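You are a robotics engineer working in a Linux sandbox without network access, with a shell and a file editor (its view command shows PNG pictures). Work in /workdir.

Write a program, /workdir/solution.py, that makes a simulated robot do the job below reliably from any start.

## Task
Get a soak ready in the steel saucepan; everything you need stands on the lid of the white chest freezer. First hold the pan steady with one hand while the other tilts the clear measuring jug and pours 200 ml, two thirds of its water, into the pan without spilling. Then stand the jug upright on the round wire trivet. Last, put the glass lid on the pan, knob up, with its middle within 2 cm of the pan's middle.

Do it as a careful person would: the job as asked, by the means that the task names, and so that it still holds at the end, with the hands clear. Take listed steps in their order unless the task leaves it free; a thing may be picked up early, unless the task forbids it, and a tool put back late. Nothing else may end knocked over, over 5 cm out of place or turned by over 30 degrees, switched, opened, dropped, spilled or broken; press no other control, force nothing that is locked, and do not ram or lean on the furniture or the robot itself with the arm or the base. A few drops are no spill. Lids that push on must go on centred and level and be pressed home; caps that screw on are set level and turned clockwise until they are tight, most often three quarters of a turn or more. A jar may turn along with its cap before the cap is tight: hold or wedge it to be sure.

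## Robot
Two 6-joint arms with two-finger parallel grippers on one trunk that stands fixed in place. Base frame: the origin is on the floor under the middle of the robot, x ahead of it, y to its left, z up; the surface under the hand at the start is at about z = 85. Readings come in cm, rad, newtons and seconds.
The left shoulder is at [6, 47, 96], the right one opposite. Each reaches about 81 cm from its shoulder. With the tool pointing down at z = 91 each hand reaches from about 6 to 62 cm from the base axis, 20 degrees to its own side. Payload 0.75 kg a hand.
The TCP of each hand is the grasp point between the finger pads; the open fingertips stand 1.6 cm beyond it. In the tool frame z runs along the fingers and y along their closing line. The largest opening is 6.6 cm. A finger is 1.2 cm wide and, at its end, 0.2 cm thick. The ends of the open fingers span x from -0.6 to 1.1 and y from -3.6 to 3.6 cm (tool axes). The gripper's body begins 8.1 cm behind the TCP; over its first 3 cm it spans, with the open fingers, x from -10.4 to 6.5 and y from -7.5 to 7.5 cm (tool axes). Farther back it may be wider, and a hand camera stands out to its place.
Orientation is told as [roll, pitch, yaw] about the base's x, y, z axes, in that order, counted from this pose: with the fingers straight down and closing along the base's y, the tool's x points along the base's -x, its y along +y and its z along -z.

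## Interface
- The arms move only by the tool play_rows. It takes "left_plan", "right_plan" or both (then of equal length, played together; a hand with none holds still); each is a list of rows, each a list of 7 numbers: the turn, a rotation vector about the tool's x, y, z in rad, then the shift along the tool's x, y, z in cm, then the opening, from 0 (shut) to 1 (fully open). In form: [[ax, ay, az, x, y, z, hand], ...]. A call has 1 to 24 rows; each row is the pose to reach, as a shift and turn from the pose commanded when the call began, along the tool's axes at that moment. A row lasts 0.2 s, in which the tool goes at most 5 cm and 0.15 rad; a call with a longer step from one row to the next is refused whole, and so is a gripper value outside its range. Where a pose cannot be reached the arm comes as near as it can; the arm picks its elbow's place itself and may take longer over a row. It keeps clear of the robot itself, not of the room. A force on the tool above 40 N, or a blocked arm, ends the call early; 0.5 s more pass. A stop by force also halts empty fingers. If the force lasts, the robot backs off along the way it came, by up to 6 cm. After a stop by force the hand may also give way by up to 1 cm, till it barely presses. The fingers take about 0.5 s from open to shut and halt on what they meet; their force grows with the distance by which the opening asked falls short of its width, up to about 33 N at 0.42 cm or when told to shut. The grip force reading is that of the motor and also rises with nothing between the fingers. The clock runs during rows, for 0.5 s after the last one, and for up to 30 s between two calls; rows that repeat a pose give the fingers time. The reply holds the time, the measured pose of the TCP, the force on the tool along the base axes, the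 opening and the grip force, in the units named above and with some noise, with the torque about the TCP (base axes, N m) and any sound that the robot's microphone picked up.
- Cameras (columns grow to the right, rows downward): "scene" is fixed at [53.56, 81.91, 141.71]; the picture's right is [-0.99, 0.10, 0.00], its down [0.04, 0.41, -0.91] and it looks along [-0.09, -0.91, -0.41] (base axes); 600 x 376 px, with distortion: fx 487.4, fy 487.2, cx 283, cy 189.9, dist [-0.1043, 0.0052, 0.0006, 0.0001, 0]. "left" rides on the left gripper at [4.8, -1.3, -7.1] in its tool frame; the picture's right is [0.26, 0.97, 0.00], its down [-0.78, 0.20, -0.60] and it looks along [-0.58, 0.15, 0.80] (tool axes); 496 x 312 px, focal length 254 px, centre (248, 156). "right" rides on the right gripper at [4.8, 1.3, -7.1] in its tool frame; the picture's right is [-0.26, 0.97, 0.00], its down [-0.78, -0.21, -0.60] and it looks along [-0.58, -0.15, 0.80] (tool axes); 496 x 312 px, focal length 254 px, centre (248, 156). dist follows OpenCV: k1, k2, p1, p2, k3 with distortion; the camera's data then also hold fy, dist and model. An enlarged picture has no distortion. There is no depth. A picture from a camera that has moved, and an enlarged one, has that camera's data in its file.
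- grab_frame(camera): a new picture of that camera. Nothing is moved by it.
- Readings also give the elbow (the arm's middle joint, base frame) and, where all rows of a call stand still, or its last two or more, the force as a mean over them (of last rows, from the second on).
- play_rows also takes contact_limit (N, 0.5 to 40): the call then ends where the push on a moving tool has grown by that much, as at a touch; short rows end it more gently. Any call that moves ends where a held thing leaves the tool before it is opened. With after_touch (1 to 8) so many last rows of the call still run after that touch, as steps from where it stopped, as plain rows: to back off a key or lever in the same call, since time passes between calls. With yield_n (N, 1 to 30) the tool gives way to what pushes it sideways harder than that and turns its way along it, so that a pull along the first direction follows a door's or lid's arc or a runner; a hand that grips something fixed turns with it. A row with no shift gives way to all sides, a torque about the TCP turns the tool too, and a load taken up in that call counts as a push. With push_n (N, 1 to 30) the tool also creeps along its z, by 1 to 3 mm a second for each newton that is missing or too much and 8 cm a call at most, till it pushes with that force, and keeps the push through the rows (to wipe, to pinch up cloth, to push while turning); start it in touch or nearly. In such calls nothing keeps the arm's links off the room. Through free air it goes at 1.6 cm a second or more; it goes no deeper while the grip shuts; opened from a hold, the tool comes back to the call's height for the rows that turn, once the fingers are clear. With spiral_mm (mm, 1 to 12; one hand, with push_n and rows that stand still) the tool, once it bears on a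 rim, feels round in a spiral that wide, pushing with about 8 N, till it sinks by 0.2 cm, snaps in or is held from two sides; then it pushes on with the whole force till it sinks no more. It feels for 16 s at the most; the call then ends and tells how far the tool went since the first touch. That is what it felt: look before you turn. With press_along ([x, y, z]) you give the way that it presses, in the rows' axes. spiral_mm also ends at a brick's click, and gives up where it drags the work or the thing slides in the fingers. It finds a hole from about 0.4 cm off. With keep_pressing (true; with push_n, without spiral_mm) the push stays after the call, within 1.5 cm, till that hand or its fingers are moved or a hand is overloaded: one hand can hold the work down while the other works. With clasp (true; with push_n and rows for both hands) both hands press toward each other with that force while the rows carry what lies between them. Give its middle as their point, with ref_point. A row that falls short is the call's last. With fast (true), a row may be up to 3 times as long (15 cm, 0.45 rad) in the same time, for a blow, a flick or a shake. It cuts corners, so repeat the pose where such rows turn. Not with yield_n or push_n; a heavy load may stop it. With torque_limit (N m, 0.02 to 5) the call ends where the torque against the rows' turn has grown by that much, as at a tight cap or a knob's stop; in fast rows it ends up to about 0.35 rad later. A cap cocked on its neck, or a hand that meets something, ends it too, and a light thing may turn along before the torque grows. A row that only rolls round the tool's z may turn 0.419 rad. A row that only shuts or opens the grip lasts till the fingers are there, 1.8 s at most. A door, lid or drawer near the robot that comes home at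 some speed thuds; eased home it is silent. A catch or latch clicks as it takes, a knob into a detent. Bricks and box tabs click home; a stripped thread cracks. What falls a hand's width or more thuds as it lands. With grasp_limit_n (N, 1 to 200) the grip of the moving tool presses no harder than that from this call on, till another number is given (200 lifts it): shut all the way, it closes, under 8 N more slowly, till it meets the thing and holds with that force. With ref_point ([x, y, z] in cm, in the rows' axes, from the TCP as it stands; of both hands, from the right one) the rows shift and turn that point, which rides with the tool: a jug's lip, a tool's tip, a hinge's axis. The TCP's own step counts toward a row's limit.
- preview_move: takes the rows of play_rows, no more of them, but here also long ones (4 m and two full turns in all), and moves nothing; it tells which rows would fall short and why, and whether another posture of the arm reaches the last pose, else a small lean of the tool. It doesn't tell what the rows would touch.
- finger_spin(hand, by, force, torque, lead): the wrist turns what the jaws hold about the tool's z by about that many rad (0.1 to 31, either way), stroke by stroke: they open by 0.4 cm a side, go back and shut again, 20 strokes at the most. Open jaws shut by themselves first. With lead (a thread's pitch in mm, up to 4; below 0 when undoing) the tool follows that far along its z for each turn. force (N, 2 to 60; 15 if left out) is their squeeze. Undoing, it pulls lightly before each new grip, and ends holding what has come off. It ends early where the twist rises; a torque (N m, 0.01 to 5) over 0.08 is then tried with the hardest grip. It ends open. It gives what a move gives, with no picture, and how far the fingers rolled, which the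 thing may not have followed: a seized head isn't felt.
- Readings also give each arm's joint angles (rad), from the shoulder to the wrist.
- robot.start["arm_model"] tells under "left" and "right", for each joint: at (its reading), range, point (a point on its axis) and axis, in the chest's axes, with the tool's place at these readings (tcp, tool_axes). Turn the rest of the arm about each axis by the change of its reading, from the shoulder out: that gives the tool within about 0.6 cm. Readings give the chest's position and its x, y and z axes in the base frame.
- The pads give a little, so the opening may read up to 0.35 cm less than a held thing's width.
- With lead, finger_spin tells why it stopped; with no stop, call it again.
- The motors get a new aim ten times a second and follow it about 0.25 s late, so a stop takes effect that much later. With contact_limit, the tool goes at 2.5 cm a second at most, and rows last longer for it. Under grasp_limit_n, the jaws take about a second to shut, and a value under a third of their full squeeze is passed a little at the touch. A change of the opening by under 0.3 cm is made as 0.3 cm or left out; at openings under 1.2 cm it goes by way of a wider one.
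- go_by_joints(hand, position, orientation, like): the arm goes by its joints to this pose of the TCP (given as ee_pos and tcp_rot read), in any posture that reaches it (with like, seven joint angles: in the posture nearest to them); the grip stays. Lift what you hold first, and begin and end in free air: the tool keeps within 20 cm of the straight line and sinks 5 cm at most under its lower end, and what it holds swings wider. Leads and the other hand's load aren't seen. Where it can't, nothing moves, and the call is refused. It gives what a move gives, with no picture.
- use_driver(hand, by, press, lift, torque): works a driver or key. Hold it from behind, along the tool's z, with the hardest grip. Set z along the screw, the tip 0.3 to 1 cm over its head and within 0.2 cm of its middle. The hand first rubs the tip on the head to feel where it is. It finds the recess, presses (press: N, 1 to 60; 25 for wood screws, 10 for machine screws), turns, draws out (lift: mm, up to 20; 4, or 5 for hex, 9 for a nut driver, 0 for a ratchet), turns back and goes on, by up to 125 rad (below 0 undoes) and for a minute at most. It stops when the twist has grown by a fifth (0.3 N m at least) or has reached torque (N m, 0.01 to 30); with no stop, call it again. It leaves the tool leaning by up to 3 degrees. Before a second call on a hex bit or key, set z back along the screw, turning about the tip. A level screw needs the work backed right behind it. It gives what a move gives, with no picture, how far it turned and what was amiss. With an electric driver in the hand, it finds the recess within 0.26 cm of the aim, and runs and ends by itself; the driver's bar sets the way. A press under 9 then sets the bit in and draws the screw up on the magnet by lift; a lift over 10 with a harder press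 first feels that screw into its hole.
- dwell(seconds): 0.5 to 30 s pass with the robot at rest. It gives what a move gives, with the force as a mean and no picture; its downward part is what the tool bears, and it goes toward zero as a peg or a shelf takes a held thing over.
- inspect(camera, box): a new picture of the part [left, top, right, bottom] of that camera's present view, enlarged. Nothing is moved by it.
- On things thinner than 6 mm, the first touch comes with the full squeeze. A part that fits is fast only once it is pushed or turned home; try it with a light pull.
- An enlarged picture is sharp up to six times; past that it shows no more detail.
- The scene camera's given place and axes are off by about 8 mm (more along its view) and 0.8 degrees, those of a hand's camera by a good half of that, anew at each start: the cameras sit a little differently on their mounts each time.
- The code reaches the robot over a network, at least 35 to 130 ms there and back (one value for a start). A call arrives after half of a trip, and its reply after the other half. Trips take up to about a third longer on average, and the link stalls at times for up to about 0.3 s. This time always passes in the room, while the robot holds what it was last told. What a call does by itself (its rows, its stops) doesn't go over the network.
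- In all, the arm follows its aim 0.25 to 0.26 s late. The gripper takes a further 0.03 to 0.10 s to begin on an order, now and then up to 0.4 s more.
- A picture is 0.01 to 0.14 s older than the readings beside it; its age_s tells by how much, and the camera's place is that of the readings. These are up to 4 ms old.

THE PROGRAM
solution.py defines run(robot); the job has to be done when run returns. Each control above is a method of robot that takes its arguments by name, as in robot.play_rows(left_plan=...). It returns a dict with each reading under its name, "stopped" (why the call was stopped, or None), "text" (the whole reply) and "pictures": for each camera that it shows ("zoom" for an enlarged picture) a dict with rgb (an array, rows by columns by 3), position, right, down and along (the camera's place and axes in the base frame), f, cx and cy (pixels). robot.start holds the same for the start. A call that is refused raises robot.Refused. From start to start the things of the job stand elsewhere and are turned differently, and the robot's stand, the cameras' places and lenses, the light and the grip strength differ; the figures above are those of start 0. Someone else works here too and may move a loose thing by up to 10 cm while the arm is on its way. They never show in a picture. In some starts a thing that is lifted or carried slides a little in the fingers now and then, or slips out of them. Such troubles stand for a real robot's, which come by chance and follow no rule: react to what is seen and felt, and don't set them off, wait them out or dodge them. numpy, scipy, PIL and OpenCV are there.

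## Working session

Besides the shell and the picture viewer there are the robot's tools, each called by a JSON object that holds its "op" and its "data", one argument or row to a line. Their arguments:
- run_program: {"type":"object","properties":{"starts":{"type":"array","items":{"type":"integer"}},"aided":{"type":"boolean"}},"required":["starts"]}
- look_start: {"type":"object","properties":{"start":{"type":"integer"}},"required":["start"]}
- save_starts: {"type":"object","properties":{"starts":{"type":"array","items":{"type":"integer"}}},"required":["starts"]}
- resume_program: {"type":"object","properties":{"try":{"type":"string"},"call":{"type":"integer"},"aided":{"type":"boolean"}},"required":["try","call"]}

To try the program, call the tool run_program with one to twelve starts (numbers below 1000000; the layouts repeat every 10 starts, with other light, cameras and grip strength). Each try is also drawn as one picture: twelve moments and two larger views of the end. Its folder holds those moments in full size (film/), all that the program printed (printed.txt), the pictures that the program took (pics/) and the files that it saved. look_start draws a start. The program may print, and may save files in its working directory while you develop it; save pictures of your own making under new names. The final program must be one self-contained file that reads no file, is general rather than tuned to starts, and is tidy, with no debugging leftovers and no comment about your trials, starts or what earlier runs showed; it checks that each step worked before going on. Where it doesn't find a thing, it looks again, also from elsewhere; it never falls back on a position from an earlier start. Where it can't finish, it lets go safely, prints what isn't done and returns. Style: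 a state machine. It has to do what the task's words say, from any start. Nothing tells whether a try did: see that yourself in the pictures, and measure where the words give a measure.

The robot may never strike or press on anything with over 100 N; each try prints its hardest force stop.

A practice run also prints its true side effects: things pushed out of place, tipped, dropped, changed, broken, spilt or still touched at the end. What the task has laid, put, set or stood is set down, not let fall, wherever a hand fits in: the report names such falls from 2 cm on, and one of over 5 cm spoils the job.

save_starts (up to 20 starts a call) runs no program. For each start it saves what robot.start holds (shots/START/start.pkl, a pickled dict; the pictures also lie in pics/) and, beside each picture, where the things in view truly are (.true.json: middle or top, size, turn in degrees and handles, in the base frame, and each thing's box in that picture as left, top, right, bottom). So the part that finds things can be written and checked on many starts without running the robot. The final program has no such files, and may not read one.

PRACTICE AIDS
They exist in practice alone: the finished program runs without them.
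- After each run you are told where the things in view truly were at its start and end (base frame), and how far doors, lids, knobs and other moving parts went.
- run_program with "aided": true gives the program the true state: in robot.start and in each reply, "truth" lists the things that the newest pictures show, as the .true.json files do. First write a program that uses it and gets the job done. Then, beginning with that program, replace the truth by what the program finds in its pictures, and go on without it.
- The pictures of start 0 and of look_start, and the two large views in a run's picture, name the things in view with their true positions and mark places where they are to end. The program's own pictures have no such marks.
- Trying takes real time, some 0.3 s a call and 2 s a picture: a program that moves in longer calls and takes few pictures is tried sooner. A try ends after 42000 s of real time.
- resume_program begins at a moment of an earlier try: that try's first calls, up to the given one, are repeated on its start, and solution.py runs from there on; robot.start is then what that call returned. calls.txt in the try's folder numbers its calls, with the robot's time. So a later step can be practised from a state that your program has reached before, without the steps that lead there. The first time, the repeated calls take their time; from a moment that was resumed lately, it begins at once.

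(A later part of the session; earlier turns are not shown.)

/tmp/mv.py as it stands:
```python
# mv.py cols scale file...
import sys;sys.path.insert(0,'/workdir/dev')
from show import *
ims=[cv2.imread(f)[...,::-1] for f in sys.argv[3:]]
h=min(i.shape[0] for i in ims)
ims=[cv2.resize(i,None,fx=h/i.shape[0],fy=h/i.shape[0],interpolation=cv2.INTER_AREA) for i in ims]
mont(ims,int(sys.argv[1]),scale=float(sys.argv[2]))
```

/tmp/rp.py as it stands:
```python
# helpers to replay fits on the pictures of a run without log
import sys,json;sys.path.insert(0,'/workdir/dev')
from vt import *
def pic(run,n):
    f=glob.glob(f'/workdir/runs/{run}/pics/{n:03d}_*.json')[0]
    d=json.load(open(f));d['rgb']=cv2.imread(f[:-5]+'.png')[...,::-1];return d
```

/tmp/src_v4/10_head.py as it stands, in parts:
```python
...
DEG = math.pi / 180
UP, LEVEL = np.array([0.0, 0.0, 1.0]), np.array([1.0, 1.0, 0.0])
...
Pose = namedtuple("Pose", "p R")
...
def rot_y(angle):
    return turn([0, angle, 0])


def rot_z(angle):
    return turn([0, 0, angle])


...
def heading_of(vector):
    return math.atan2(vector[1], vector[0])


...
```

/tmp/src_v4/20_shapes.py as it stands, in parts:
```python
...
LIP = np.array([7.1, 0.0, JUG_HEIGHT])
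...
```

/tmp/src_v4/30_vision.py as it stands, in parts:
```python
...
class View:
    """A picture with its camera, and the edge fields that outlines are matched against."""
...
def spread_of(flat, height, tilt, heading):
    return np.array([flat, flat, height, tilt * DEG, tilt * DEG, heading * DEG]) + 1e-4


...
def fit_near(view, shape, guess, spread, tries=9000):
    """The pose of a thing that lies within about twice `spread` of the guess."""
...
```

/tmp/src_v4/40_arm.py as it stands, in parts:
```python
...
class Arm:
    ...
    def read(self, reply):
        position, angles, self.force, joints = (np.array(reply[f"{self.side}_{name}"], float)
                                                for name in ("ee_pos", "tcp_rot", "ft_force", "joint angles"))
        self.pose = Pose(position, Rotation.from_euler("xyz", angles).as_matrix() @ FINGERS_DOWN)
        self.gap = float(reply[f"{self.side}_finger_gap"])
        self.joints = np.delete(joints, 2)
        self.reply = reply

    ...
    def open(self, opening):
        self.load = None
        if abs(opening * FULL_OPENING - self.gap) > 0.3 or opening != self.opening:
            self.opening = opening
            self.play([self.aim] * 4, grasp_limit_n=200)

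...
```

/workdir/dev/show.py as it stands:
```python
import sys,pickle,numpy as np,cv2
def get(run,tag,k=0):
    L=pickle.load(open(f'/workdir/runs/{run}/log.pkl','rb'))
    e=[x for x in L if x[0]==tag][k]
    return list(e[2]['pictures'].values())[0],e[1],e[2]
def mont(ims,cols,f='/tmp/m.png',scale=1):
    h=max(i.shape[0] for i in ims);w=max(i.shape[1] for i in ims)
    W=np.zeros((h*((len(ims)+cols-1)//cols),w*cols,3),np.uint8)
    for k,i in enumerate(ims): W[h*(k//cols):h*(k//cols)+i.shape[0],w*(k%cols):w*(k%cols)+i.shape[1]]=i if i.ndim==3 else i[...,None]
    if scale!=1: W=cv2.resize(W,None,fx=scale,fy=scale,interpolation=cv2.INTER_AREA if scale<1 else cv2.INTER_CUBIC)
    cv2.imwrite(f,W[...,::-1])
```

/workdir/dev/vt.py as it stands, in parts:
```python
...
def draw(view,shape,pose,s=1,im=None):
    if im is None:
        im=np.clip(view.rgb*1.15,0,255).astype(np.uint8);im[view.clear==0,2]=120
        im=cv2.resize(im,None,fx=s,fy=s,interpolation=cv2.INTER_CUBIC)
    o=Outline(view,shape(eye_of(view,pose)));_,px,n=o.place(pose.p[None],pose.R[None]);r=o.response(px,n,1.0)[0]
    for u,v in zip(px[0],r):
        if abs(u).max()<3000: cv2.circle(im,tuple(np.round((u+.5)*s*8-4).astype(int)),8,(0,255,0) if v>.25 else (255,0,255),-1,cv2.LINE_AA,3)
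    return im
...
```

```bash
cd /workdir; cat src/20_shapes* src/30_vision*
```

```text
# ---------------------------------------------------------------- the things' outlines
# Each thing has its origin under the middle of its round body. The jug's x axis runs to
# its spout and the pan's to its handle. An outline is a list of strokes as seen from `eye`.

EDGE, DARK, WATER = range(3)            # any edge; dark inside; water inside
Stroke = namedtuple("Stroke", "points kind weight")

JUG_HEIGHT, JUG_FLOOR, JUG_BAR = 14.45, 0.35, 9.55
LIP = np.array([7.1, 0.0, JUG_HEIGHT])
FULL_LEVEL = 4.2
PAN_RIM, PAN_HEIGHT = 8.86, 9.25
LID_RIM, KNOB_HEIGHT, LID_SEAT = 9.0, 5.12, 8.6
TRIVET_RIM, TRIVET_HEIGHT = 11.5, 1.5


def circle(radius, z, angles):
    return np.stack([radius * np.cos(angles), radius * np.sin(angles), z + 0 * angles], -1)


def around(count):
    return np.linspace(0, 2 * math.pi, count + 1)


def drum(radius, low, high):
    return np.concatenate([circle(radius, z, around(16)) for z in (low, high)])


def near_side(eye, radius, count):
    """Angles of the part of an upright round wall that faces the eye."""
    half = math.acos(min(1.0, radius / max(math.hypot(eye[0], eye[1]), 1e-6)))
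    return heading_of(eye) + np.linspace(-half, half, count + 1)


def flanks(eye, low, high, count, kind=EDGE):
    """The two side lines of a cone between (radius, z) low and high."""
    slope = (high[0] - low[0]) / (high[1] - low[1])
    cosine = (low[0] + slope * (eye[2] - low[1])) / max(math.hypot(eye[0], eye[1]), 1e-6)
    if abs(cosine) > 0.95:
        return []
    radius, z = np.linspace(low, high, count + 1).T
    return [Stroke(circle(radius, z, heading_of(eye) + side * math.acos(cosine) + 0 * z)[::side], kind, 1.0)
            for side in (1, -1)]


def bar_sides(eye, middle, wide, thick):
    """The two side lines of a bar of oval section that lies in the plane y = 0."""
    along = unit(np.gradient(middle, axis=0))
    across, face = np.array([0.0, 1.0, 0.0]), np.cross(along, [0.0, 1.0, 0.0])
    out = unit(np.cross(along, middle - eye))
    a, b = wide * out[:, 1], thick * np.sum(out * face, -1)
    offset = ((wide * a)[:, None] * across + (thick * b)[:, None] * face) / np.hypot(a, b)[:, None]
    return [Stroke(middle + side * offset, EDGE, 1.0) for side in (1, -1)]


def jug_radius(z):
    return 4.98 + 0.0705 * z


def water_radius(level):
    return jug_radius(level) - 0.18


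def volume_at(level):
    low, high = water_radius(JUG_FLOOR), water_radius(level)
    return math.pi * (level - JUG_FLOOR) * (low * low + low * high + high * high) / 3


def level_of(volume):
    levels = np.linspace(JUG_FLOOR, JUG_HEIGHT, 30)
    return float(np.interp(volume, volume_at(levels), levels))


def jug_body(eye):
    front = near_side(eye, 5.0, 20) if eye[2] > 0 else around(40)
    return (flanks(eye, (jug_radius(0.5), 0.5), (jug_radius(12.8), 12.8), 20)
            + [Stroke(circle(4.87, 0.05, front), EDGE, 0.4), Stroke(circle(4.9, JUG_FLOOR, front), EDGE, 0.7)])


def jug_water(eye, level):
    if level is None or eye[2] < level + 2:
        return []
    surface = circle(water_radius(level), level, around(36))
    return [Stroke(surface, WATER, 1.0), Stroke(surface, EDGE, 0.5)]


def round_jug(eye, level=FULL_LEVEL):
    """What is the same from all sides of the standing jug."""
    return jug_body(eye) + jug_water(eye, level) + [Stroke(circle(5.94, JUG_HEIGHT, around(40)), EDGE, 0.7)]


def jug_handle(eye):
    arc = np.linspace(0, math.pi / 2, 6)
    x = np.r_[np.linspace(6.0, 7.8, 4)[:-1], 7.8 + 1.8 * np.sin(arc), np.linspace(9.6, 9.35, 13)[1:]]
    z = np.r_[[13.23] * 3, 11.43 + 1.8 * np.cos(arc), np.linspace(11.43, 3.6, 13)[1:]]
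    return bar_sides(eye, np.stack([-x, 0 * x, z], -1), 1.16, 0.54)


def jug(eye, level=FULL_LEVEL):
    angles = around(64) - math.pi
    spout = 1.1 * np.sin(np.clip(1 - np.abs(angles) / 0.52, 0, 1) * math.pi / 2) ** 2
    marks = [Stroke(circle(jug_radius(z), z, np.linspace(1.17, 1.48 - 0.14 * (i % 2), 4 - i % 2)), EDGE, 0.7)
             for i, z in enumerate([6.63, 8.07, 9.44, 10.8, 12.06])]
    rim = Stroke(circle(5.94 + spout, JUG_HEIGHT, angles), EDGE, 1.0)
    return jug_body(eye) + [rim] + jug_handle(eye) + marks + jug_water(eye, level)


def round_pan(eye):
    front = heading_of(eye)
    return [Stroke(circle(PAN_RIM, PAN_HEIGHT, front + np.linspace(1.1, 5.18, 37)), EDGE, 1.0),
            Stroke(circle(8.73, 9.15, front + np.linspace(-1.1, 1.1, 21)), EDGE, 1.0),
            Stroke(circle(8.39, 8.6, front + np.linspace(1.7, 4.58, 22)), DARK, 0.7),
            Stroke(circle(8.31, 0.0, near_side(eye, 8.31, 20)), EDGE, 0.7)] + flanks(eye, (8.49, 1.2), (8.49, 8.0), 8)


def pan(eye):
    knots = [10.0, 11.5, 13.5, 16.0, 19.0, 22.0, 24.5]
    x = np.linspace(knots[0], knots[-1], 21)
    z = np.interp(x, knots, [7.45, 7.98, 8.25, 8.1, 8.17, 8.56, 9.0])
    wide = np.interp(x, knots, [0.95, 0.82, 0.87, 1.0, 1.13, 1.26, 1.24])
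    return round_pan(eye) + bar_sides(eye, np.stack([x, 0 * x, z], -1), wide, 0.6 * wide)


def lid_band(eye):
    """The lid's steel band, with the flange that shows under its far side."""
    front = heading_of(eye)
    return [Stroke(circle(LID_RIM, 0.98, around(48)), EDGE, 1.0),
            Stroke(circle(8.2, 1.29, front + np.linspace(-1.9, 1.9, 27)), EDGE, 0.8),
            Stroke(circle(8.1, -0.05, front + np.linspace(2.04, 4.24, 17)), EDGE, 1.0)]


def knob(eye):
    sight = unit(eye - KNOB_HEIGHT * UP)
    side = unit(np.cross(UP, sight))
    angles = around(36)[:, None]
    squash = math.sqrt(max(abs(sight[2]), 0.05))
    out = unit(np.cos(angles) * squash * side + np.sin(angles) * np.cross(sight, side))
    head = KNOB_HEIGHT * UP + 1.4 * unit(out * LEVEL) + 0.65 * out
    stem = flanks(eye, (1.17, 3.05), (0.94, 3.75), 3, DARK) if sight[2] < 0.5 else []
    return stem + [Stroke(head, DARK, 1.0)]


def lid(eye):
    return knob(eye) + lid_band(eye)


def round_trivet(eye):
    return [Stroke(circle(TRIVET_RIM, 1.27, around(80)), EDGE, 1.0)]


def trivet(eye):
    ends = [(math.sqrt(TRIVET_RIM ** 2 - y ** 2) - 0.7, y) for y in np.arange(-9.0, 9.1, 3.0)]
    return round_trivet(eye) + [Stroke(np.linspace([-x, y, 1.37], [x, y, 1.37], 9), EDGE, 1.0) for x, y in ends]


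def finger_edges(gap, back):
    """The inner and the outer edge of the finger on the +y side, `back` cm from its tip."""
    back = np.asarray(back, float)[:, None]
    return ([0.0, gap / 2, 1.56] + back * [-0.335, 0.086, -1],
            [0.94, gap / 2 + 0.29, 1.56] + back * [0.214, 0.403, -1])


def fingers(gap):
    """The fingers as their own camera sees them, in the tool's frame."""
    inner, outer = finger_edges(gap, np.linspace(0, 4.2, 15))
    tip = np.linspace(outer[0] - [0, 0.29, 0], inner[0], 7)
    return [Stroke((edge * [1, side, 1])[::side], DARK, 1.0) for edge in (outer[::-1], tip, inner) for side in (1, -1)]


def finger_bodies(gap):
    """Convex bodies that cover the fingers, in the tool's frame."""
    blade = np.concatenate(finger_edges(gap, [0, 6.5]))
    root = np.array([[x, gap / 2 + y, z] for x in (-2.0, 2.0) for y in (0.6, 3.4) for z in (-3.3, -5.5)])
    return [body * [1, side, 1] for body in (blade, root) for side in (1, -1)]


# ---------------------------------------------------------------- fitting outlines to pictures

Fit = namedtuple("Fit", "p R score seen")


def merit(fit):
    """A fit's score, with the hidden part of the outline counted as a poor match."""
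    return fit.score * max(fit.seen, 0.25) + 0.22 * (1 - fit.seen)


class View:
    """A picture with its camera, and the edge fields that outlines are matched against."""

    def __init__(self, picture):
        self.rgb = np.asarray(picture["rgb"], np.float32)
        self.size = self.rgb.shape[1::-1]
        self.eye = np.array(picture["position"], float)
        self.axes = np.array([picture["right"], picture["down"], picture["along"]], float)
        self.focal = np.array([picture["f"], picture.get("fy") or picture["f"]], float)
        self.centre = np.array([picture["cx"], picture["cy"]], float) - 0.5
        self.dist = picture.get("dist")
        self.clear = np.zeros(self.rgb.shape[:2], np.float32)
        self.clear[2:-2, 2:-2] = 1
        self.fields = {}

    def project(self, points):
        local = (points - self.eye) @ self.axes.T
        depth = np.maximum(local[..., 2:], 0.5)
        flat = local[..., :2] / depth
        if self.dist is not None:
            r2 = np.minimum(np.sum(flat ** 2, -1, keepdims=True), 1.0)
            flat = flat * (1 + self.dist[0] * r2 + self.dist[1] * r2 ** 2)
        return flat * self.focal + self.centre

    def scale(self, point):
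        """Pixels per cm at a point."""
        return self.focal[0] / max((point - self.eye) @ self.axes[2], 3.0)

    def hide(self, points, margin):
        """Leave out the part of the picture that a convex body covers."""
        hull = cv2.convexHull(np.clip(self.project(points), -4000, 4000).astype(np.int32))
        cv2.fillConvexPoly(self.clear, hull, 0)
        cv2.polylines(self.clear, [hull], True, 0, 2 * margin + 1)
        self.fields = {}

    def hide_arms(self, points):
        """Leave out what is black and lies round these points of the arms."""
        near = np.zeros(self.clear.shape, np.uint8)
        for point, pixel in zip(points, np.clip(self.project(points), -9000, 9000).astype(int).tolist()):
            cv2.circle(near, pixel, int(10 * self.scale(point)), 1, -1)
        bright = cv2.GaussianBlur(self.rgb.max(-1), (0, 0), 1.0)
        black = near * (bright < 0.36 * np.percentile(bright, 90))
        self.clear[cv2.dilate(cv2.morphologyEx(black, cv2.MORPH_CLOSE, np.ones((9, 9))), np.ones((7, 7))) > 0] = 0
        self.fields = {}

    def field(self, kind, blur):
        """Edge direction and strength as a 2-vector; for EDGE the angle is doubled."""
        if (kind, blur) not in self.fields:
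            if blur:
                found = cv2.GaussianBlur(self.field(kind, 0), (0, 0), blur) * math.hypot(blur, 1.0)
            else:
                found = self._edges(kind) * self.clear[..., None]
            self.fields[kind, blur] = found
        return self.fields[kind, blur]

    def _edges(self, kind):
        light = np.log(self.rgb + 25)
        if kind == WATER:
            image = cv2.GaussianBlur(light[..., 0] - light[..., 1:].mean(-1), (0, 0), 1.5)
        else:
            image = cv2.GaussianBlur(light.mean(-1), (0, 0), 0.7)
        gx, gy = cv2.Scharr(image, -1, 1, 0) / 32, cv2.Scharr(image, -1, 0, 1) / 32
        power = gx ** 2 + gy ** 2
        floor = {WATER: 0.004, DARK: 0.06}.get(kind, 0.004) ** 2 + 3 * np.median(power)
        norm = floor + cv2.GaussianBlur(power, (0, 0), 2.5)
        if kind in (WATER, DARK):
            return np.dstack([gx, gy]) * (np.sqrt(power) / norm)[..., None] * 0.3
        return np.dstack([gx ** 2 - gy ** 2, 2 * gx * gy]) / norm[..., None] * 0.3

    @staticmethod
    def pick(image, pixels):
        shape = pixels.shape[:-1]
        flat = pixels.reshape(-1, shape[-1], 2).astype(np.float32)
        parts = [cv2.remap(image, flat[i:i + 30000], None, cv2.INTER_LINEAR) for i in range(0, len(flat), 30000)]
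        return np.concatenate(parts).reshape(shape + image.shape[2:])


class Outline:
    """Short pieces of a thing's strokes, matched against a view for many poses at once."""

    def __init__(self, view, strokes, every=1):
        strokes = sorted(strokes, key=lambda s: s.kind)
        self.view = view
        self.ends = np.concatenate([np.stack([s.points[:-1], s.points[1:]]) for s in strokes], 1)[:, ::every]
        self.kind = np.concatenate([[s.kind] * (len(s.points) - 1) for s in strokes])[::every]
        self.weight = np.concatenate([[s.weight] * (len(s.points) - 1) for s in strokes])[::every]
        self.points = np.concatenate([self._bowed(s.points) for s in strokes])[::every]

    @staticmethod
    def _bowed(points):
        """The middles of a stroke's pieces, on the smooth curve through its points."""
        bend = np.zeros_like(points)
        bend[1:-1] = points[:-2] + points[2:] - 2 * points[1:-1]
        return (points[:-1] + points[1:]) / 2 - (bend[:-1] + bend[1:]) / 16

    def place(self, p, R):
        """World points, pixels and outward image normals."""
        world = self.points @ R.transpose(0, 2, 1) + p[:, None]
        pixels = self.view.project(world)
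        ahead = self.view.project(world + (self.ends[1] - self.ends[0]) @ R.transpose(0, 2, 1) * 0.05)
        return world, pixels, unit(ahead - pixels)[..., ::-1] * [-1, 1]

    def response(self, pixels, normals, blur):
        found = np.empty(pixels.shape[:-1], np.float32)
        for kind in np.unique(self.kind):
            part = self.kind == kind
            x, y = normals[..., part, 0], normals[..., part, 1]
            if kind == EDGE:
                x, y = x * x - y * y, 2 * x * y
            value = self.view.pick(self.view.field(kind, blur), pixels[..., part, :])
            found[..., part] = value[..., 0] * x + value[..., 1] * y
        return found

    def scores(self, p, R, blur):
        found = []
        for i in range(0, len(p), 2000):
            _, pixels, normals = self.place(p[i:i + 2000], R[i:i + 2000])
            found.append(np.minimum(self.response(pixels, normals, blur), 0.6) @ self.weight)
        return np.concatenate(found) / (0.6 * self.weight.sum())

    def seen(self, p, R):
        return self.view.pick(self.view.clear, self.place(p, R)[1]) @ self.weight / self.weight.sum()

    def refine(self, p, R, guess, spread, reaches):
        """Draw each pose onto the nearest edges, held loosely to its guess."""
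        view, steps = self.view, np.linspace(-2, 2, 9)
        middle = self.points.mean(0)
        for reach in reaches:
            world, pixels, normals = self.place(p, R)
            offsets = steps * reach
            found = self.response(pixels[:, None] + offsets[:, None, None] * normals[:, None], normals[:, None],
                                  1.0 if reach < 3 else 2.0)
            pull = np.maximum(found, 0) ** 3 * np.exp(-steps ** 2 / 3)[:, None]
            total = pull.sum(1)
            miss = np.sum(pull * offsets[:, None], 1) / (total + 1e-9)
            trust = self.weight * total / (total + 0.05) / (6 * reach ** 2)
            local = (world - view.eye) @ view.axes.T
            depth = np.maximum(local[..., 2:], 0.5)
            slope = np.concatenate([normals, -np.sum(normals * local[..., :2], -1, keepdims=True) / depth], -1)
            slope = slope @ view.axes * view.focal[0] / depth
            pivot = p + R @ middle
            rows = np.concatenate([slope, np.cross(world - pivot[:, None], slope)], -1)
            weighted = (rows * trust[..., None]).transpose(0, 2, 1)
            astray = np.concatenate([pivot - guess.p - guess.R @ middle, turn_of(R @ np.swapaxes(guess.R, -1, -2))], -1)
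            step = np.linalg.solve(weighted @ rows + np.diag(spread ** -2.0),
                                   1.5 * weighted @ miss[..., None] - (astray / spread ** 2)[..., None])[..., 0]
            R = turn(step[:, 3:]) @ R
            p = pivot + step[:, :3] - R @ middle
        return p, R


def spread_of(flat, height, tilt, heading):
    return np.array([flat, flat, height, tilt * DEG, tilt * DEG, heading * DEG]) + 1e-4


def eye_of(view, pose):
    return pose.R.T @ (view.eye - pose.p)


def polish(view, shape, pose, guess, spread, reaches=(2, 1.5, 1.2, 1, 1, 1)):
    outline = Outline(view, shape(eye_of(view, pose)))
    p, R = outline.refine(pose.p[None], pose.R[None], guess, spread, reaches)
    seen = float(outline.seen(p, R)[0])
    return Fit(p[0], R[0], float(outline.scores(p, R, 1.0)[0]) / max(seen, 0.25), seen)


def distinct(outline, p, R, scores, count, gap):
    """Indices of the best poses that differ in the picture by more than `gap` pixels."""
    order = np.argsort(-scores)[:40 * count]
    pixels = outline.place(p[order], R[order])[1][:, ::4]
    chosen, free = [], np.ones(len(order), bool)
    while free.any() and len(chosen) < count:
        best = int(np.argmax(free))
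        chosen.append(order[best])
        free &= np.linalg.norm(pixels - pixels[best], axis=-1).mean(1) > gap
    return np.array(chosen)


def fit_near(view, shape, guess, spread, tries=9000):
    """The pose of a thing that lies within about twice `spread` of the guess."""
    strokes = shape(eye_of(view, guess))
    coarse, fine = Outline(view, strokes, 2), Outline(view, strokes)
    middle = fine.points.mean(0)
    offsets = np.random.default_rng(0).normal(size=(tries, 6)) * spread
    offsets[0] = 0
    R = turn(offsets[:, 3:]) @ guess.R
    p = guess.p + guess.R @ middle + offsets[:, :3] - R @ middle
    blur = 5.0 if view.scale(guess.p + guess.R @ middle) * spread[0] > 14 else 3.0
    best = distinct(coarse, p, R, coarse.scores(p, R, blur), 40, blur)
    p, R = fine.refine(p[best], R[best], guess, spread, (blur, blur, blur, 3, 3, 2.5, 2, 2, 1.5, 1.5))
    astray = np.concatenate([p + R @ middle - guess.p - guess.R @ middle, turn_of(R @ guess.R.T)], -1) / spread
    best = np.argmax(fine.scores(p, R, 1.0) - 0.003 * np.sum(astray ** 2, -1))
    return polish(view, shape, Pose(p[best], R[best]), guess, spread)


def find_round(view, shape, low, high, heights, spread, count=12):
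    """Fits of a round thing that stands anywhere between two corners, the best first."""
    middle = standing((np.asarray(low) + high) / 2)
    blur = 3.0
    step = max(0.35, 1.2 * blur / view.scale(middle.p))
    x, y, z = np.meshgrid(np.arange(low[0], high[0], step), np.arange(low[1], high[1], step), heights)
    p = np.stack([x.ravel(), y.ravel(), z.ravel()], -1)
    facing = np.arctan2(view.eye[1] - p[:, 1], view.eye[0] - p[:, 0]) - heading_of(view.eye - middle.p)
    R = turn(facing[:, None] * UP)
    coarse = Outline(view, shape(eye_of(view, middle)), 2)
    fits = []
    for i in distinct(coarse, p, R, coarse.scores(p, R, blur), count, 2 * blur):
        start = Pose(p[i], R[i])
        guess = standing(p[i], facing[i], np.mean(heights))
        fits.append(polish(view, shape, start, guess, spread, (4, 4, 3, 3, 2, 2, 1.5, 1.2, 1, 1)))
    return sorted(fits, key=lambda fit: -fit.score * max(fit.seen, 0.25) ** 0.5)


def fit_turned(view, shape, body, guess, spread, headings):
    """Fits of a thing whose round body has been found, for each likely way it is turned, the best first."""
    lean = levelling(body.R).T
    scores = []
    for heading in headings:
        pose = Pose(body.p, lean @ rot_z(heading))
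        scores.append(Outline(view, shape(eye_of(view, pose))).scores(pose.p[None], pose.R[None], 2.0)[0])
    scores = np.array(scores)
    peaks = np.flatnonzero((scores >= np.roll(scores, 1)) & (scores >= np.roll(scores, -1)))
    loose = np.r_[spread[:5], 10 * DEG]
    return sorted((polish(view, shape, Pose(body.p, lean @ rot_z(heading)), Pose(guess.p, rot_z(heading)), loose,
                          (3, 2.5, 2, 2, 1.5, 1.2, 1, 1))
                   for heading in headings[peaks[np.argsort(-scores[peaks])[:5]]]), key=merit, reverse=True)


def water_level(view, pose):
    """The height of the water on the axis of a jug that is about upright, and how clearly it shows."""
    levels = np.arange(0.6, 6.0, 0.02)
    scores = []
    for level in levels:
        outline = Outline(view, jug_water(UP * 100, level))
        p, R = (pose.p + level * (pose.R[:, 2] - UP))[None], np.eye(3)[None]
        scores.append(outline.scores(p, R, 1.5)[0] / max(outline.seen(p, R)[0], 0.5))
    best = int(np.argmax(scores))
    return levels[best], scores[best]
```

```bash
cd /workdir; cat runs/026_start404/printed.txt; ls runs/026_start404 runs/026_start404/pics | head -150; cat runs/026_start404/calls.txt | sed -n 50,120p | cut -c1-200
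```

```text
Poured 142 ml, by the water left in the jug.
Poured 226 ml, by the water left in the jug.
The lid is 0.4 cm from the pan's middle and leans by 1 degrees.
The jug on the trivet holds 69 of its 299 ml.
Done.
runs/026_start404:
calls.txt
film
film.png
pics
printed.txt
solution.py

runs/026_start404/pics:
000_left.json
000_left.png
000_right.json
000_right.png
000_scene.json
000_scene.png
001_left.json
001_left.png
002_right.json
002_right.png
003_scene.json
003_scene.png
005_zoom.json
005_zoom.png
006_zoom.json
006_zoom.png
007_zoom.json
007_zoom.png
008_zoom.json
008_zoom.png
009_zoom.json
009_zoom.png
010_zoom.json
010_zoom.png
011_zoom.json
011_zoom.png
012_zoom.json
012_zoom.png
013_zoom.json
013_zoom.png
014_zoom.json
014_zoom.png
017_right.json
017_right.png
019_zoom.json
019_zoom.png
021_left.json
021_left.png
027_left.json
027_left.png
031_left.json
031_left.png
032_zoom.json
032_zoom.png
042_right.json
042_right.png
045_right.json
045_right.png
048_right.json
048_right.png
049_zoom.json
049_zoom.png
056_zoom.json
056_zoom.png
059_zoom.json
059_zoom.png
062_zoom.json
062_zoom.png
064_zoom.json
064_zoom.png
067_zoom.json
067_zoom.png
069_zoom.json
069_zoom.png
077_zoom.json
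077_zoom.png
080_zoom.json
080_zoom.png
083_zoom.json
083_zoom.png
086_zoom.json
086_zoom.png
088_zoom.json
088_zoom.png
090_zoom.json
090_zoom.png
098_zoom.json
098_zoom.png
099_zoom.json
099_zoom.png
101_zoom.json
101_zoom.png
105_zoom.json
105_zoom.png
120_zoom.json
120_zoom.png
121_zoom.json
121_zoom.png
126_right.json
126_right.png
135_zoom.json
135_zoom.png
136_zoom.json
136_zoom.png
139_left.json
139_left.png
146_left.json
146_left.png
148_left.json
148_left.png
149_zoom.json
149_zoom.png
153_zoom.json
153_zoom.png
154_zoom.json
154_zoom.png
155_zoom.json
155_zoom.png
156_zoom.json
156_zoom.png
157_zoom.json
157_zoom.png
159_right.json
159_right.png
165_right.json
165_right.png
168_right.json
168_right.png
173_right.json
173_right.png
189_right.json
189_right.png
191_zoom.json
191_zoom.png
192_zoom.json
192_zoom.png
50 49.2 s play_rows
51 49.3 s inspect
52 51.6 s play_rows
53 52.8 s play_rows
54 52.9 s inspect
55 54.2 s play_rows
56 54.2 s inspect
57 55.7 s play_rows
58 55.8 s inspect
59 57.3 s play_rows
60 57.4 s inspect
61 59.5 s play_rows
62 61.8 s play_rows
63 64.5 s play_rows
64 66.3 s play_rows
65 67.4 s dwell
66 67.5 s inspect
67 69.6 s play_rows
68 69.7 s inspect
69 72.2 s play_rows
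70 73.3 s play_rows
71 73.4 s inspect
72 74.7 s play_rows
73 74.8 s inspect
74 76.5 s play_rows
75 76.5 s inspect
76 78.1 s play_rows
77 78.2 s inspect
78 80.1 s play_rows
79 82.3 s play_rows
80 84.9 s play_rows
81 86.7 s play_rows
82 87.8 s dwell
83 87.8 s inspect
84 88.4 s inspect
85 89.5 s play_rows
86 89.6 s inspect
87 91.1 s play_rows
88 91.9 s play_rows
89 92.0 s inspect
90 93.4 s play_rows
91 94.4 s play_rows
92 95.4 s play_rows
93 96.4 s play_rows
94 97.4 s play_rows
95 98.3 s play_rows
96 99.3 s play_rows
97 100.3 s play_rows
98 101.1 s play_rows
99 102.7 s play_rows
100 104.9 s play_rows
101 106.5 s play_rows
102 106.6 s inspect
103 106.8 s inspect
104 109.7 s go_by_joints
105 110.7 s play_rows
106 112.3 s play_rows
107 112.4 s grab_frame
108 114.0 s play_rows
109 115.5 s go_by_joints
110 117.3 s play_rows
111 119.1 s play_rows
112 120.3 s play_rows
113 121.7 s go_by_joints
114 121.8 s inspect
115 122.1 s inspect
116 123.8 s go_by_joints
117 124.8 s play_rows
118 124.8 s grab_frame
119 126.0 s play_rows
120 127.9 s go_by_joints
```

```bash
cd /workdir; P=runs/026_start404/pics; python3 /tmp/mv.py 3 1.0 $P/056_zoom.png $P/059_zoom.png $P/062_zoom.png $P/064_zoom.png $P/067_zoom.png $P/069_zoom.png $P/077_zoom.png $P/080_zoom.png $P/083_zoom.png $P/086_zoom.png $P/088_zoom.png $P/090_zoom.png; cat dev/vt.py; cat dev/hooks.py
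```

```text
import sys,glob,pickle,time,os
sys.path.insert(0,'/workdir/dev')
for f in sorted(glob.glob('/workdir/src/[1-6]*.py')): exec(compile(open(f).read(),f,'exec'))
from show import mont
np.set_printoptions(precision=2,suppress=True,linewidth=170)
def draw(view,shape,pose,s=1,im=None):
    if im is None:
        im=np.clip(view.rgb*1.15,0,255).astype(np.uint8);im[view.clear==0,2]=120
        im=cv2.resize(im,None,fx=s,fy=s,interpolation=cv2.INTER_CUBIC)
    o=Outline(view,shape(eye_of(view,pose)));_,px,n=o.place(pose.p[None],pose.R[None]);r=o.response(px,n,1.0)[0]
    for u,v in zip(px[0],r):
        if abs(u).max()<3000: cv2.circle(im,tuple(np.round((u+.5)*s*8-4).astype(int)),8,(0,255,0) if v>.25 else (255,0,255),-1,cv2.LINE_AA,3)
    return im
def entries(tag,runs='007*'):
    for f in sorted(glob.glob(f'/workdir/runs/{runs}/log.pkl')):
        for e in pickle.load(open(f,'rb')):
            if e[0]==tag: yield f.split('/')[-2],list(e[2]['pictures'].values())[0],e[2],(e[3] if len(e)>3 else {o['name']:o for o in e[2]['truth']})
def truth(T,n):
    if n=='jug':
        o=T['measuring jug'];c=np.array(o['centre']);psi=(o['yaw']+180)*DEG;R=rot_z(psi)@rot_y(o['tilt']*DEG if o['tilt']>20 else 0)
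        return Pose(c-R@[-1.35,0,7.25],R)
    if n=='pan': o=T['saucepan'];y=o['yaw']*DEG;return standing(np.array(o['centre'])-8.3*toward(y),y)
    if n=='lid': o=T['saucepan lid'];return standing(o['centre'],0,o['centre'][2]-2.9)
    o=T['wire trivet'];return standing(o.get('top',o.get('centre')),0)
TRY=0
def err(f,t): return np.r_[f.p-t.p,turn_of(f.R@t.R.T)/DEG]
import base
def hand_entries(tag,runs='007*'):
    for f in sorted(glob.glob(f'/workdir/runs/{runs}/log.pkl')):
        for e in pickle.load(open(f,'rb')):
            if e[0]==tag:
                h,pic=list(e[2]['pictures'].items())[0];r=e[1]
                yield f.split('/')[-2],pic,h,Pose(np.array(r[h+'_ee_pos']),base.rpy(r[h+'_tcp_rot'])),r[h+'_finger_gap'],(e[3] if len(e)>3 else {o['name']:o for o in e[2]['truth']})
def start_of(s): return pickle.load(open(f'/workdir/shots/{s}/start.pkl','rb'))
_off={}
def cam_offset(s,h):
    if (s,h) not in _off:
        S=start_of(s);v=View(S['pictures'][h]);tcp=Pose(np.array(S[h+'_ee_pos']),base.rpy(S[h+'_tcp_rot']))
        f=fit_near(v,lambda e:fingers(6.6),tcp,spread_of(.4,.4,.2,.2),1500);_off[s,h]=relative(tcp,f).p
    return _off[s,h]
def hviews(tag,runs='007*'):
    for run,pic,h,tcp,g,T in hand_entries(tag,runs):
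        v=View(pic);v.eye=v.eye-tcp.R@cam_offset(int(run.split('start')[1]),h)
        for b in finger_bodies(g): v.hide(tcp.p+b@tcp.R.T,4)
        yield run,v,tcp,T
import json
def start_truth(s):
    T={}
    for f in glob.glob(f'/workdir/shots/{s}/pics/*.true.json'): T.update({o['name']:o for o in json.load(open(f))['things']})
    return T
def start_view(s,h):
    S=start_of(s);v=View(S['pictures'][h]);tcp=Pose(np.array(S[h+'_ee_pos']),base.rpy(S[h+'_tcp_rot']))
    v.eye=v.eye-tcp.R@cam_offset(s,h)
    for b in finger_bodies(6.6): v.hide(tcp.p+b@tcp.R.T,4)
    return v
RS={'jug':round_jug,'pan':round_pan,'lid':lid,'trivet':round_trivet};FS={'jug':jug,'pan':pan,'lid':lid,'trivet':trivet}
def dh(f,t): return wrap(heading_of(f.R[:,0])-heading_of(t.R[:,0]))/DEG


# ================================================================ development hooks
import pickle, time, traceback, builtins
np.set_printoptions(precision=2, suppress=True, linewidth=200)
LOG, TRUTH, NOTES = [], {}, []
DEV = dict(pour=True, stop=None)
#DEVFLAGS


class Spy:
    def __init__(s, robot):
        s.robot, s.start, s.Refused, s.last, s.n = robot, robot.start, robot.Refused, robot.start, 0
        TRUTH.update({o['name']: o for o in robot.start.get('truth', [])})

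    def __getattr__(s, name):
        def call(**kw):
            r = getattr(s.robot, name)(**kw)
            s.n += 1
            TRUTH.update({o['name']: o for o in r.get('truth', [])})
            if 'clock' in r: s.last = r
            LOG.append(dict(kind='call', n=s.n, state=JOB[0].state.name if JOB else '', name=name, kw=kw, reply=r,
                            last={k: v for k, v in s.last.items() if k.startswith(('left', 'right', 'clock'))},
                            truth=dict(TRUTH)))
            return r
        return call


JOB = []
DEPTH = [0]
def spy_on(name):
    inner = globals()[name]
    def outer(view, *a, **k):
        DEPTH[0] += 1
        t = time.process_time()
        try: r = inner(view, *a, **k)
        finally: DEPTH[0] -= 1
        if DEPTH[0] == 0:
            sh = a[0]; sh = getattr(getattr(sh, 'func', sh), '__name__', '')
            pl = lambda x: [pl(y) for y in x] if isinstance(x, list) else (dict(x._asdict()) if hasattr(x, '_asdict') else x)
            LOG.append(dict(kind='fit', fn=name, shape=sh, result=pl(r), eye=view.eye.copy(), cpu=time.process_time() - t,
                            args=[pl(x) for x in a if not callable(x)], state=JOB[0].state.name if JOB else '',
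                            clear=np.packbits(view.clear > 0)))
        return r
    globals()[name] = outer
for _n in ('fit_near', 'find_round', 'fit_turned', 'water_level', 'polish'): spy_on(_n)


def state_hook(name):
    inner = getattr(Job, name)
    def outer(self):
        if DEV['stop'] == name: return State.END
        t = self.robot.last.get('clock')
        NOTES.append(f"{name}@{self.robot.n}/{t}")
        try: return inner(self)
        finally:
            LOG.append(dict(kind='state', name=name, truth=dict(TRUTH), error=self.scene.error.copy(), volume=self.volume, fill=self.fill,
                            places={x.name: x.place and tuple(x.place[:2]) for x in (self.jug, self.pan, self.lid, self.trivet)}))
    setattr(Job, name, outer)
for _s in State:
    if _s is not State.END: state_hook(_s.name.lower())

_sight = Job.sight_jug
def sight_hook(self):
    before = tuple(self.carry.jug_at(self.right.pose))
    r = _sight(self)
    LOG.append(dict(kind='sight', state=self.state.name, before=before, after=tuple(self.carry.jug_at(self.right.pose)), ok=r is not None, truth=dict(TRUTH),
                    pan=tuple(self.pan.place), error=self.scene.error.copy()))
    return r
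Job.sight_jug = sight_hook

if not DEV['pour']:
    top_tilt = lambda volume, wanted, ready: ready + 1.0
    SHORT_MEASURE = 1000
    _set = Job.set_volume
    Job.set_volume = lambda self, v: _set(self, self.fill)

if DEV.get('short'):
    _top = top_tilt
    def top_tilt(volume, wanted, ready):
        return _top(volume, wanted, ready)
    WRIST_GIVE = DEV['short']

if DEV.get('room'):
    _room = gripper_room
    gripper_room = lambda tool, place: _room(tool, place) - max(0, place.p[0] - 41) * 2

if DEV.get('droplid'):
    _hover = Job.hover_lid
    def hover_hook(self):
        _hover(self)
        if self.visits[State.PLACE_LID] == 1:
            self.left.reach(shifted(self.left.pose, np.array(DEV['droplid'])), 1.0, passes=1)
            self.left.opening = 1.0; self.left.play([self.left.aim] * 4)
            self.lid.place = self.left.load_pose(); self.left.load = None
            raise Setback('dev drop')
    Job.hover_lid = hover_hook

if DEV.get('dropjug'):
    _carry = Job.carry_jug
    def carry_hook(self, goal):
        _carry(self, goal)
        if self.state.name == DEV['dropjug'] and self.visits[self.state] == 1:
            self.right.opening = 0.6; self.right.play([self.right.aim] * 4)
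            self.jug.place = self.right.load_pose(); self.right.load = None
            raise Setback('dev drop')
    Job.carry_jug = carry_hook


def run(robot):
    spy = Spy(robot)
    try:
        JOB.append(Job(spy))
        if DEV.get('lid_only'):
            j = JOB[0]; j.left.park(); j.right.park()
            for t in (j.pan, j.lid): j.scene.find(t)
            j.undone = ['putting the lid on']; j.state = State.TAKE_LID
        JOB[0].run()
    except Exception:
        print(traceback.format_exc()[-900:])
    finally:
        print(' '.join(NOTES), spy.last.get('clock'))
        pickle.dump(LOG, open('log.pkl', 'wb'))
```

View /tmp/m.png

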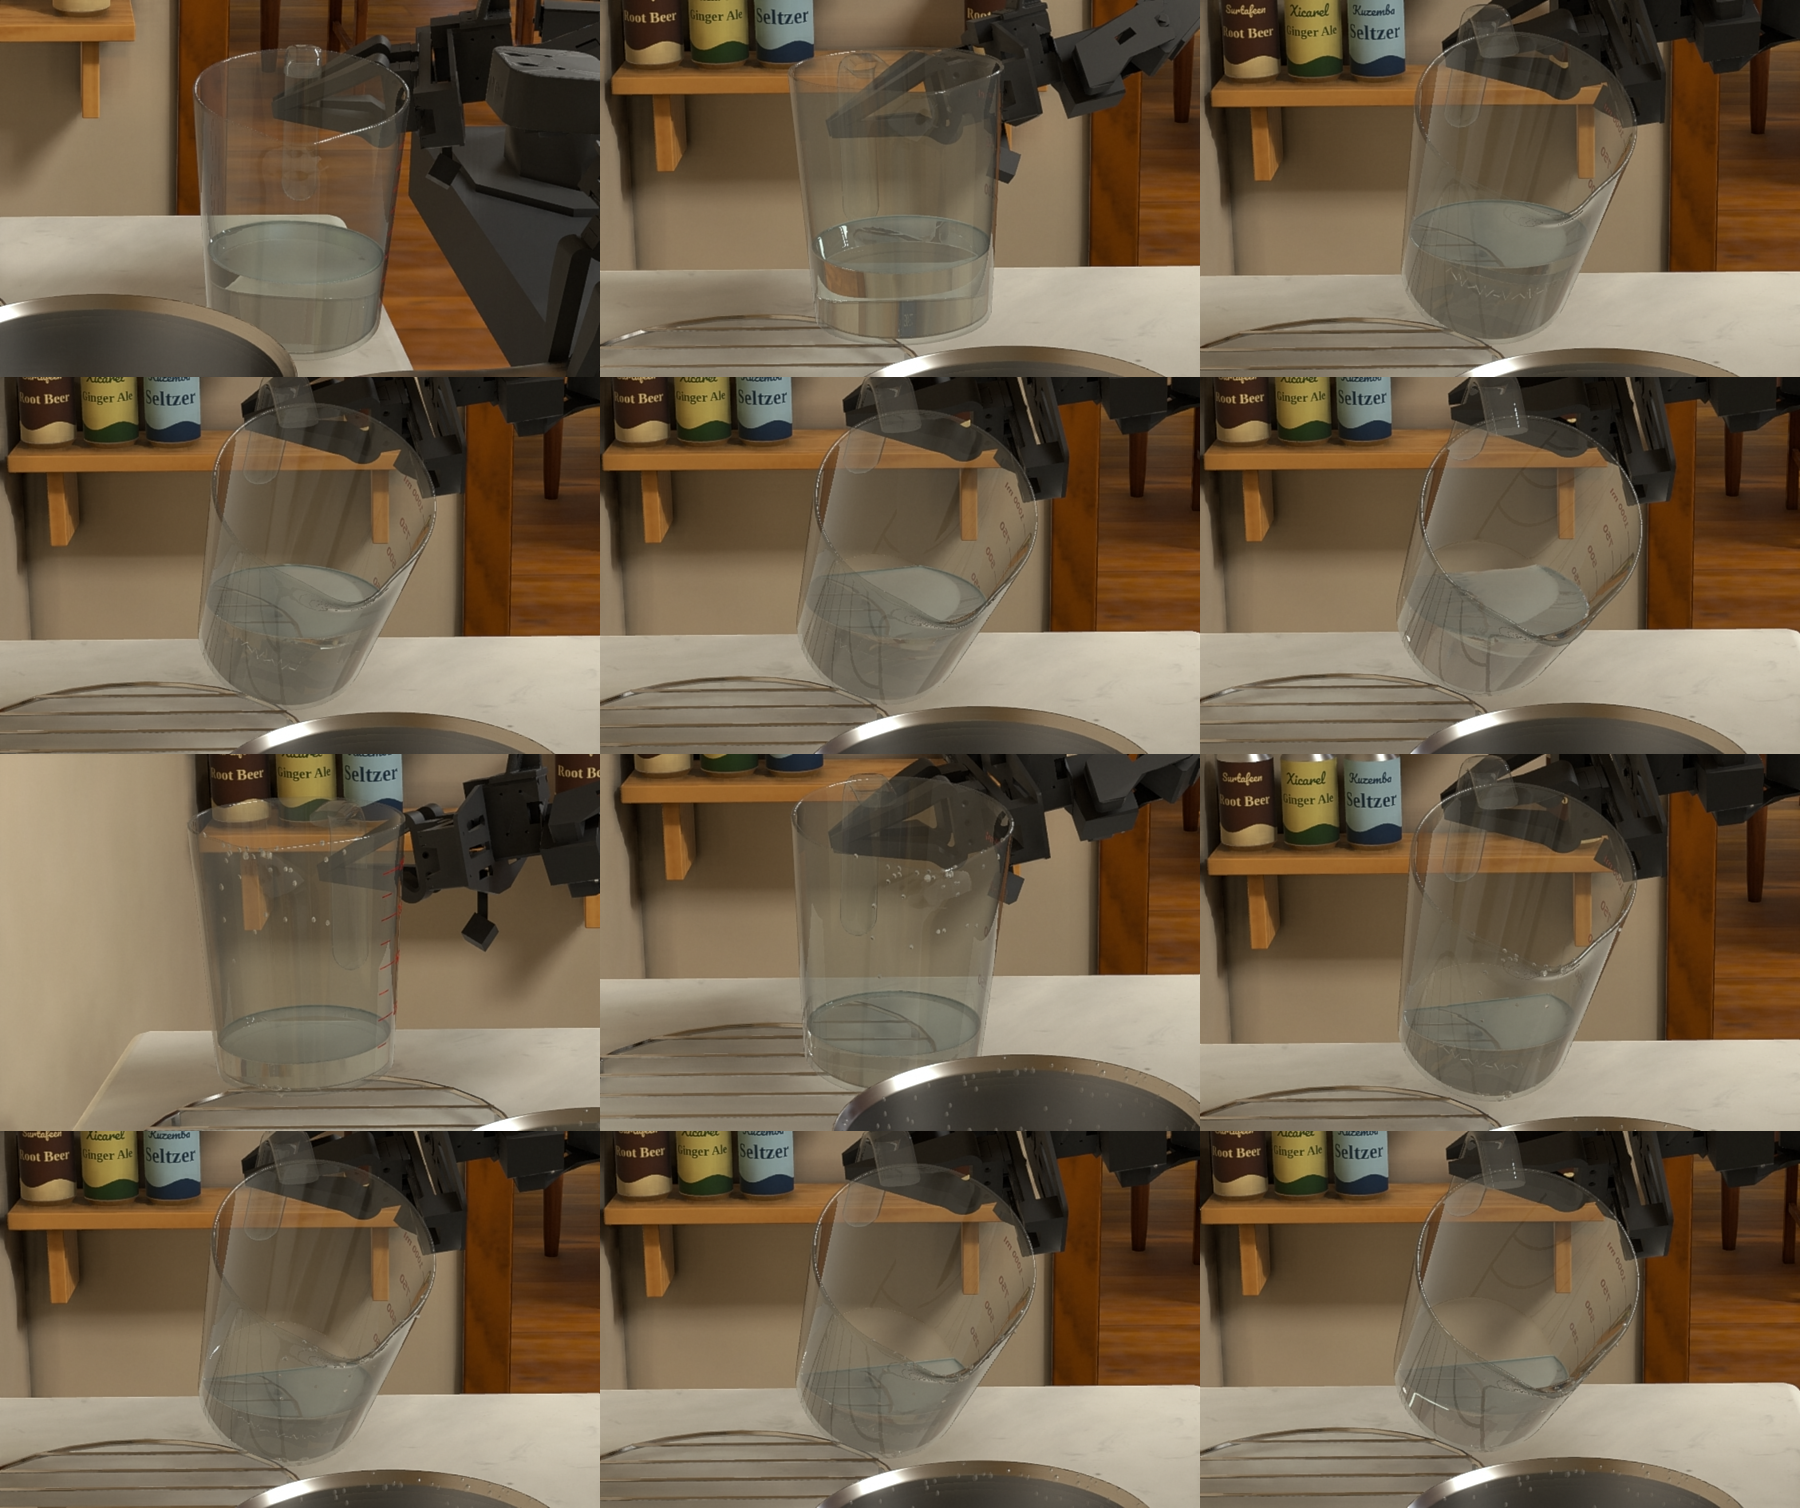

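```bash
cd /workdir; cat > /tmp/r404.py <<'E'
exec(open('/tmp/rp.py').read())
run=sys.argv[1]; ns=[int(a) for a in sys.argv[2].split(',')]; tl=[float(a) for a in sys.argv[3].split(',')]
ims=[]
for n,t in zip(ns,tl):
    v=View(pic(run,n))
    # centre of the picture at the range of the jug
    d=v.axes[2]+v.axes[0]*(v.size[0]/2-v.centre[0])/v.focal[0]+v.axes[1]*(v.size[1]/2-v.centre[1])/v.focal[1]
    rng=10.5*v.focal[0]/(v.size[1]/2)
    mid=v.eye+d*rng
    br=cv2.GaussianBlur(v.rgb.max(-1),(0,0),1.0)
    best=None
    for h in (70,90,110):
        R=rot_z(h*DEG)@rot_y(t*DEG)
        g=Pose(mid-R@[0,0,7.5],R)
        f=fit_near(v,partial(jug,level=None),g,spread_of(1.5,1.5,4,8),20000)
        if best is None or f.score>best.score: best=f
    f=best
    x=f.R[:,0]
    hd=heading_of(np.cross(f.R[:,1],UP))
    roll=math.asin(f.R[2,1])/DEG
    pitch=math.atan2(-f.R[2,0],f.R[2,2])/DEG
    print(n,f.p,'lip',f.p+f.R@LIP,f'head {hd/DEG:.1f} pitch {pitch:.1f} roll {roll:.1f} score {f.score:.2f}')
    ims.append(draw(v,partial(jug,level=None),f))
mont(ims,3,scale=1.0)
E
python3 /tmp/r404.py 026_start404 56,59,62,64,67,69,77,80,83,86,88,90 0,0,35,40,45,50,0,5,35,40,45,50; cat runs/026_start404/pics/059_zoom.json
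```

```text
56 [36.3  -7.99 87.61] lip [ 37.59   0.86 101.  ] head 81.1 pitch 7.6 roll -0.4 score 0.56
59 [53.79 -6.83 91.26] lip [ 51.84  -0.75 106.04] head 108.6 pitch -2.8 roll 0.4 score 0.51
62 [54.15 -7.17 94.12] lip [ 49.62   6.24 101.78] head 108.3 pitch 35.4 roll -0.8 score 0.58
64 [54.06 -6.82 94.33] lip [ 49.46   7.05 101.09] head 108.1 pitch 39.0 roll -0.6 score 0.62
67 [53.54 -5.96 94.86] lip [ 48.88   8.47 100.27] head 107.9 pitch 44.2 roll -0.0 score 0.62
69 [53.4  -5.04 95.76] lip [48.59  9.85 99.52] head 107.9 pitch 50.3 roll 0.2 score 0.60
77 [ 64.78 -10.06  90.93] lip [ 65.88  -2.93 105.32] head 81.0 pitch 0.5 roll -0.1 score 0.46
80 [54.89 -7.47 89.59] lip [ 51.93   1.12 102.88] head 107.9 pitch 8.2 roll -0.8 score 0.49
83 [54.02 -6.16 95.16] lip [ 49.58   7.12 103.11] head 107.8 pitch 34.2 roll -1.3 score 0.57
86 [54.04 -6.92 94.39] lip [ 49.52   6.99 101.11] head 107.8 pitch 39.1 roll -0.6 score 0.59
88 [53.73 -6.01 94.88] lip [ 49.07   8.43 100.25] head 107.8 pitch 44.3 roll -0.2 score 0.61
90 [53.36 -4.71 95.71] lip [48.65 10.15 99.75] head 107.5 pitch 49.3 roll -0.3 score 0.58
{"position": [49.14, 86.87, 128.48], "right": [-1.0, 0.001, 0.0], "down": [0.0003, 0.2624, -0.965], "along": [-0.001, -0.965, -0.2624], "f": 1751.2, "cx": 387.2, "cy": 117.1, "age_s": 0.084}
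```

```bash
cd /workdir; cat >> /tmp/r404.py <<'E'
E
sed -i 's/^    ims.append(draw(v,partial(jug,level=None),f))/    lv,cl=water_level(v,f) if t<15 else (None,0)\n    if lv: print("    water",round(volume_at(lv)),round(cl,2))\n    ims.append(draw(v,partial(jug,level=lv),f))/' /tmp/r404.py; python3 /tmp/r404.py 026_start404 56,59,77,80,98,101 0,0,0,5,0,0
```

```text
56 [36.3  -7.99 87.61] lip [ 37.59   0.86 101.  ] head 81.1 pitch 7.6 roll -0.4 score 0.56
    water 299 0.61
59 [53.79 -6.83 91.26] lip [ 51.84  -0.75 106.04] head 108.6 pitch -2.8 roll 0.4 score 0.51
    water 306 0.77
77 [ 64.78 -10.06  90.93] lip [ 65.88  -2.93 105.32] head 81.0 pitch 0.5 roll -0.1 score 0.46
    water 104 0.72
80 [54.89 -7.47 89.59] lip [ 51.93   1.12 102.88] head 107.9 pitch 8.2 roll -0.8 score 0.49
    water 95 0.55
98 [64.6  -9.98 90.46] lip [ 65.69  -2.94 104.89] head 81.5 pitch 0.1 roll 0.1 score 0.49
    water 45 0.69
101 [63.61 -6.92 90.14] lip [ 64.41   0.76 104.27] head 81.8 pitch 2.5 roll -1.2 score 0.48
    water 55 0.56
```

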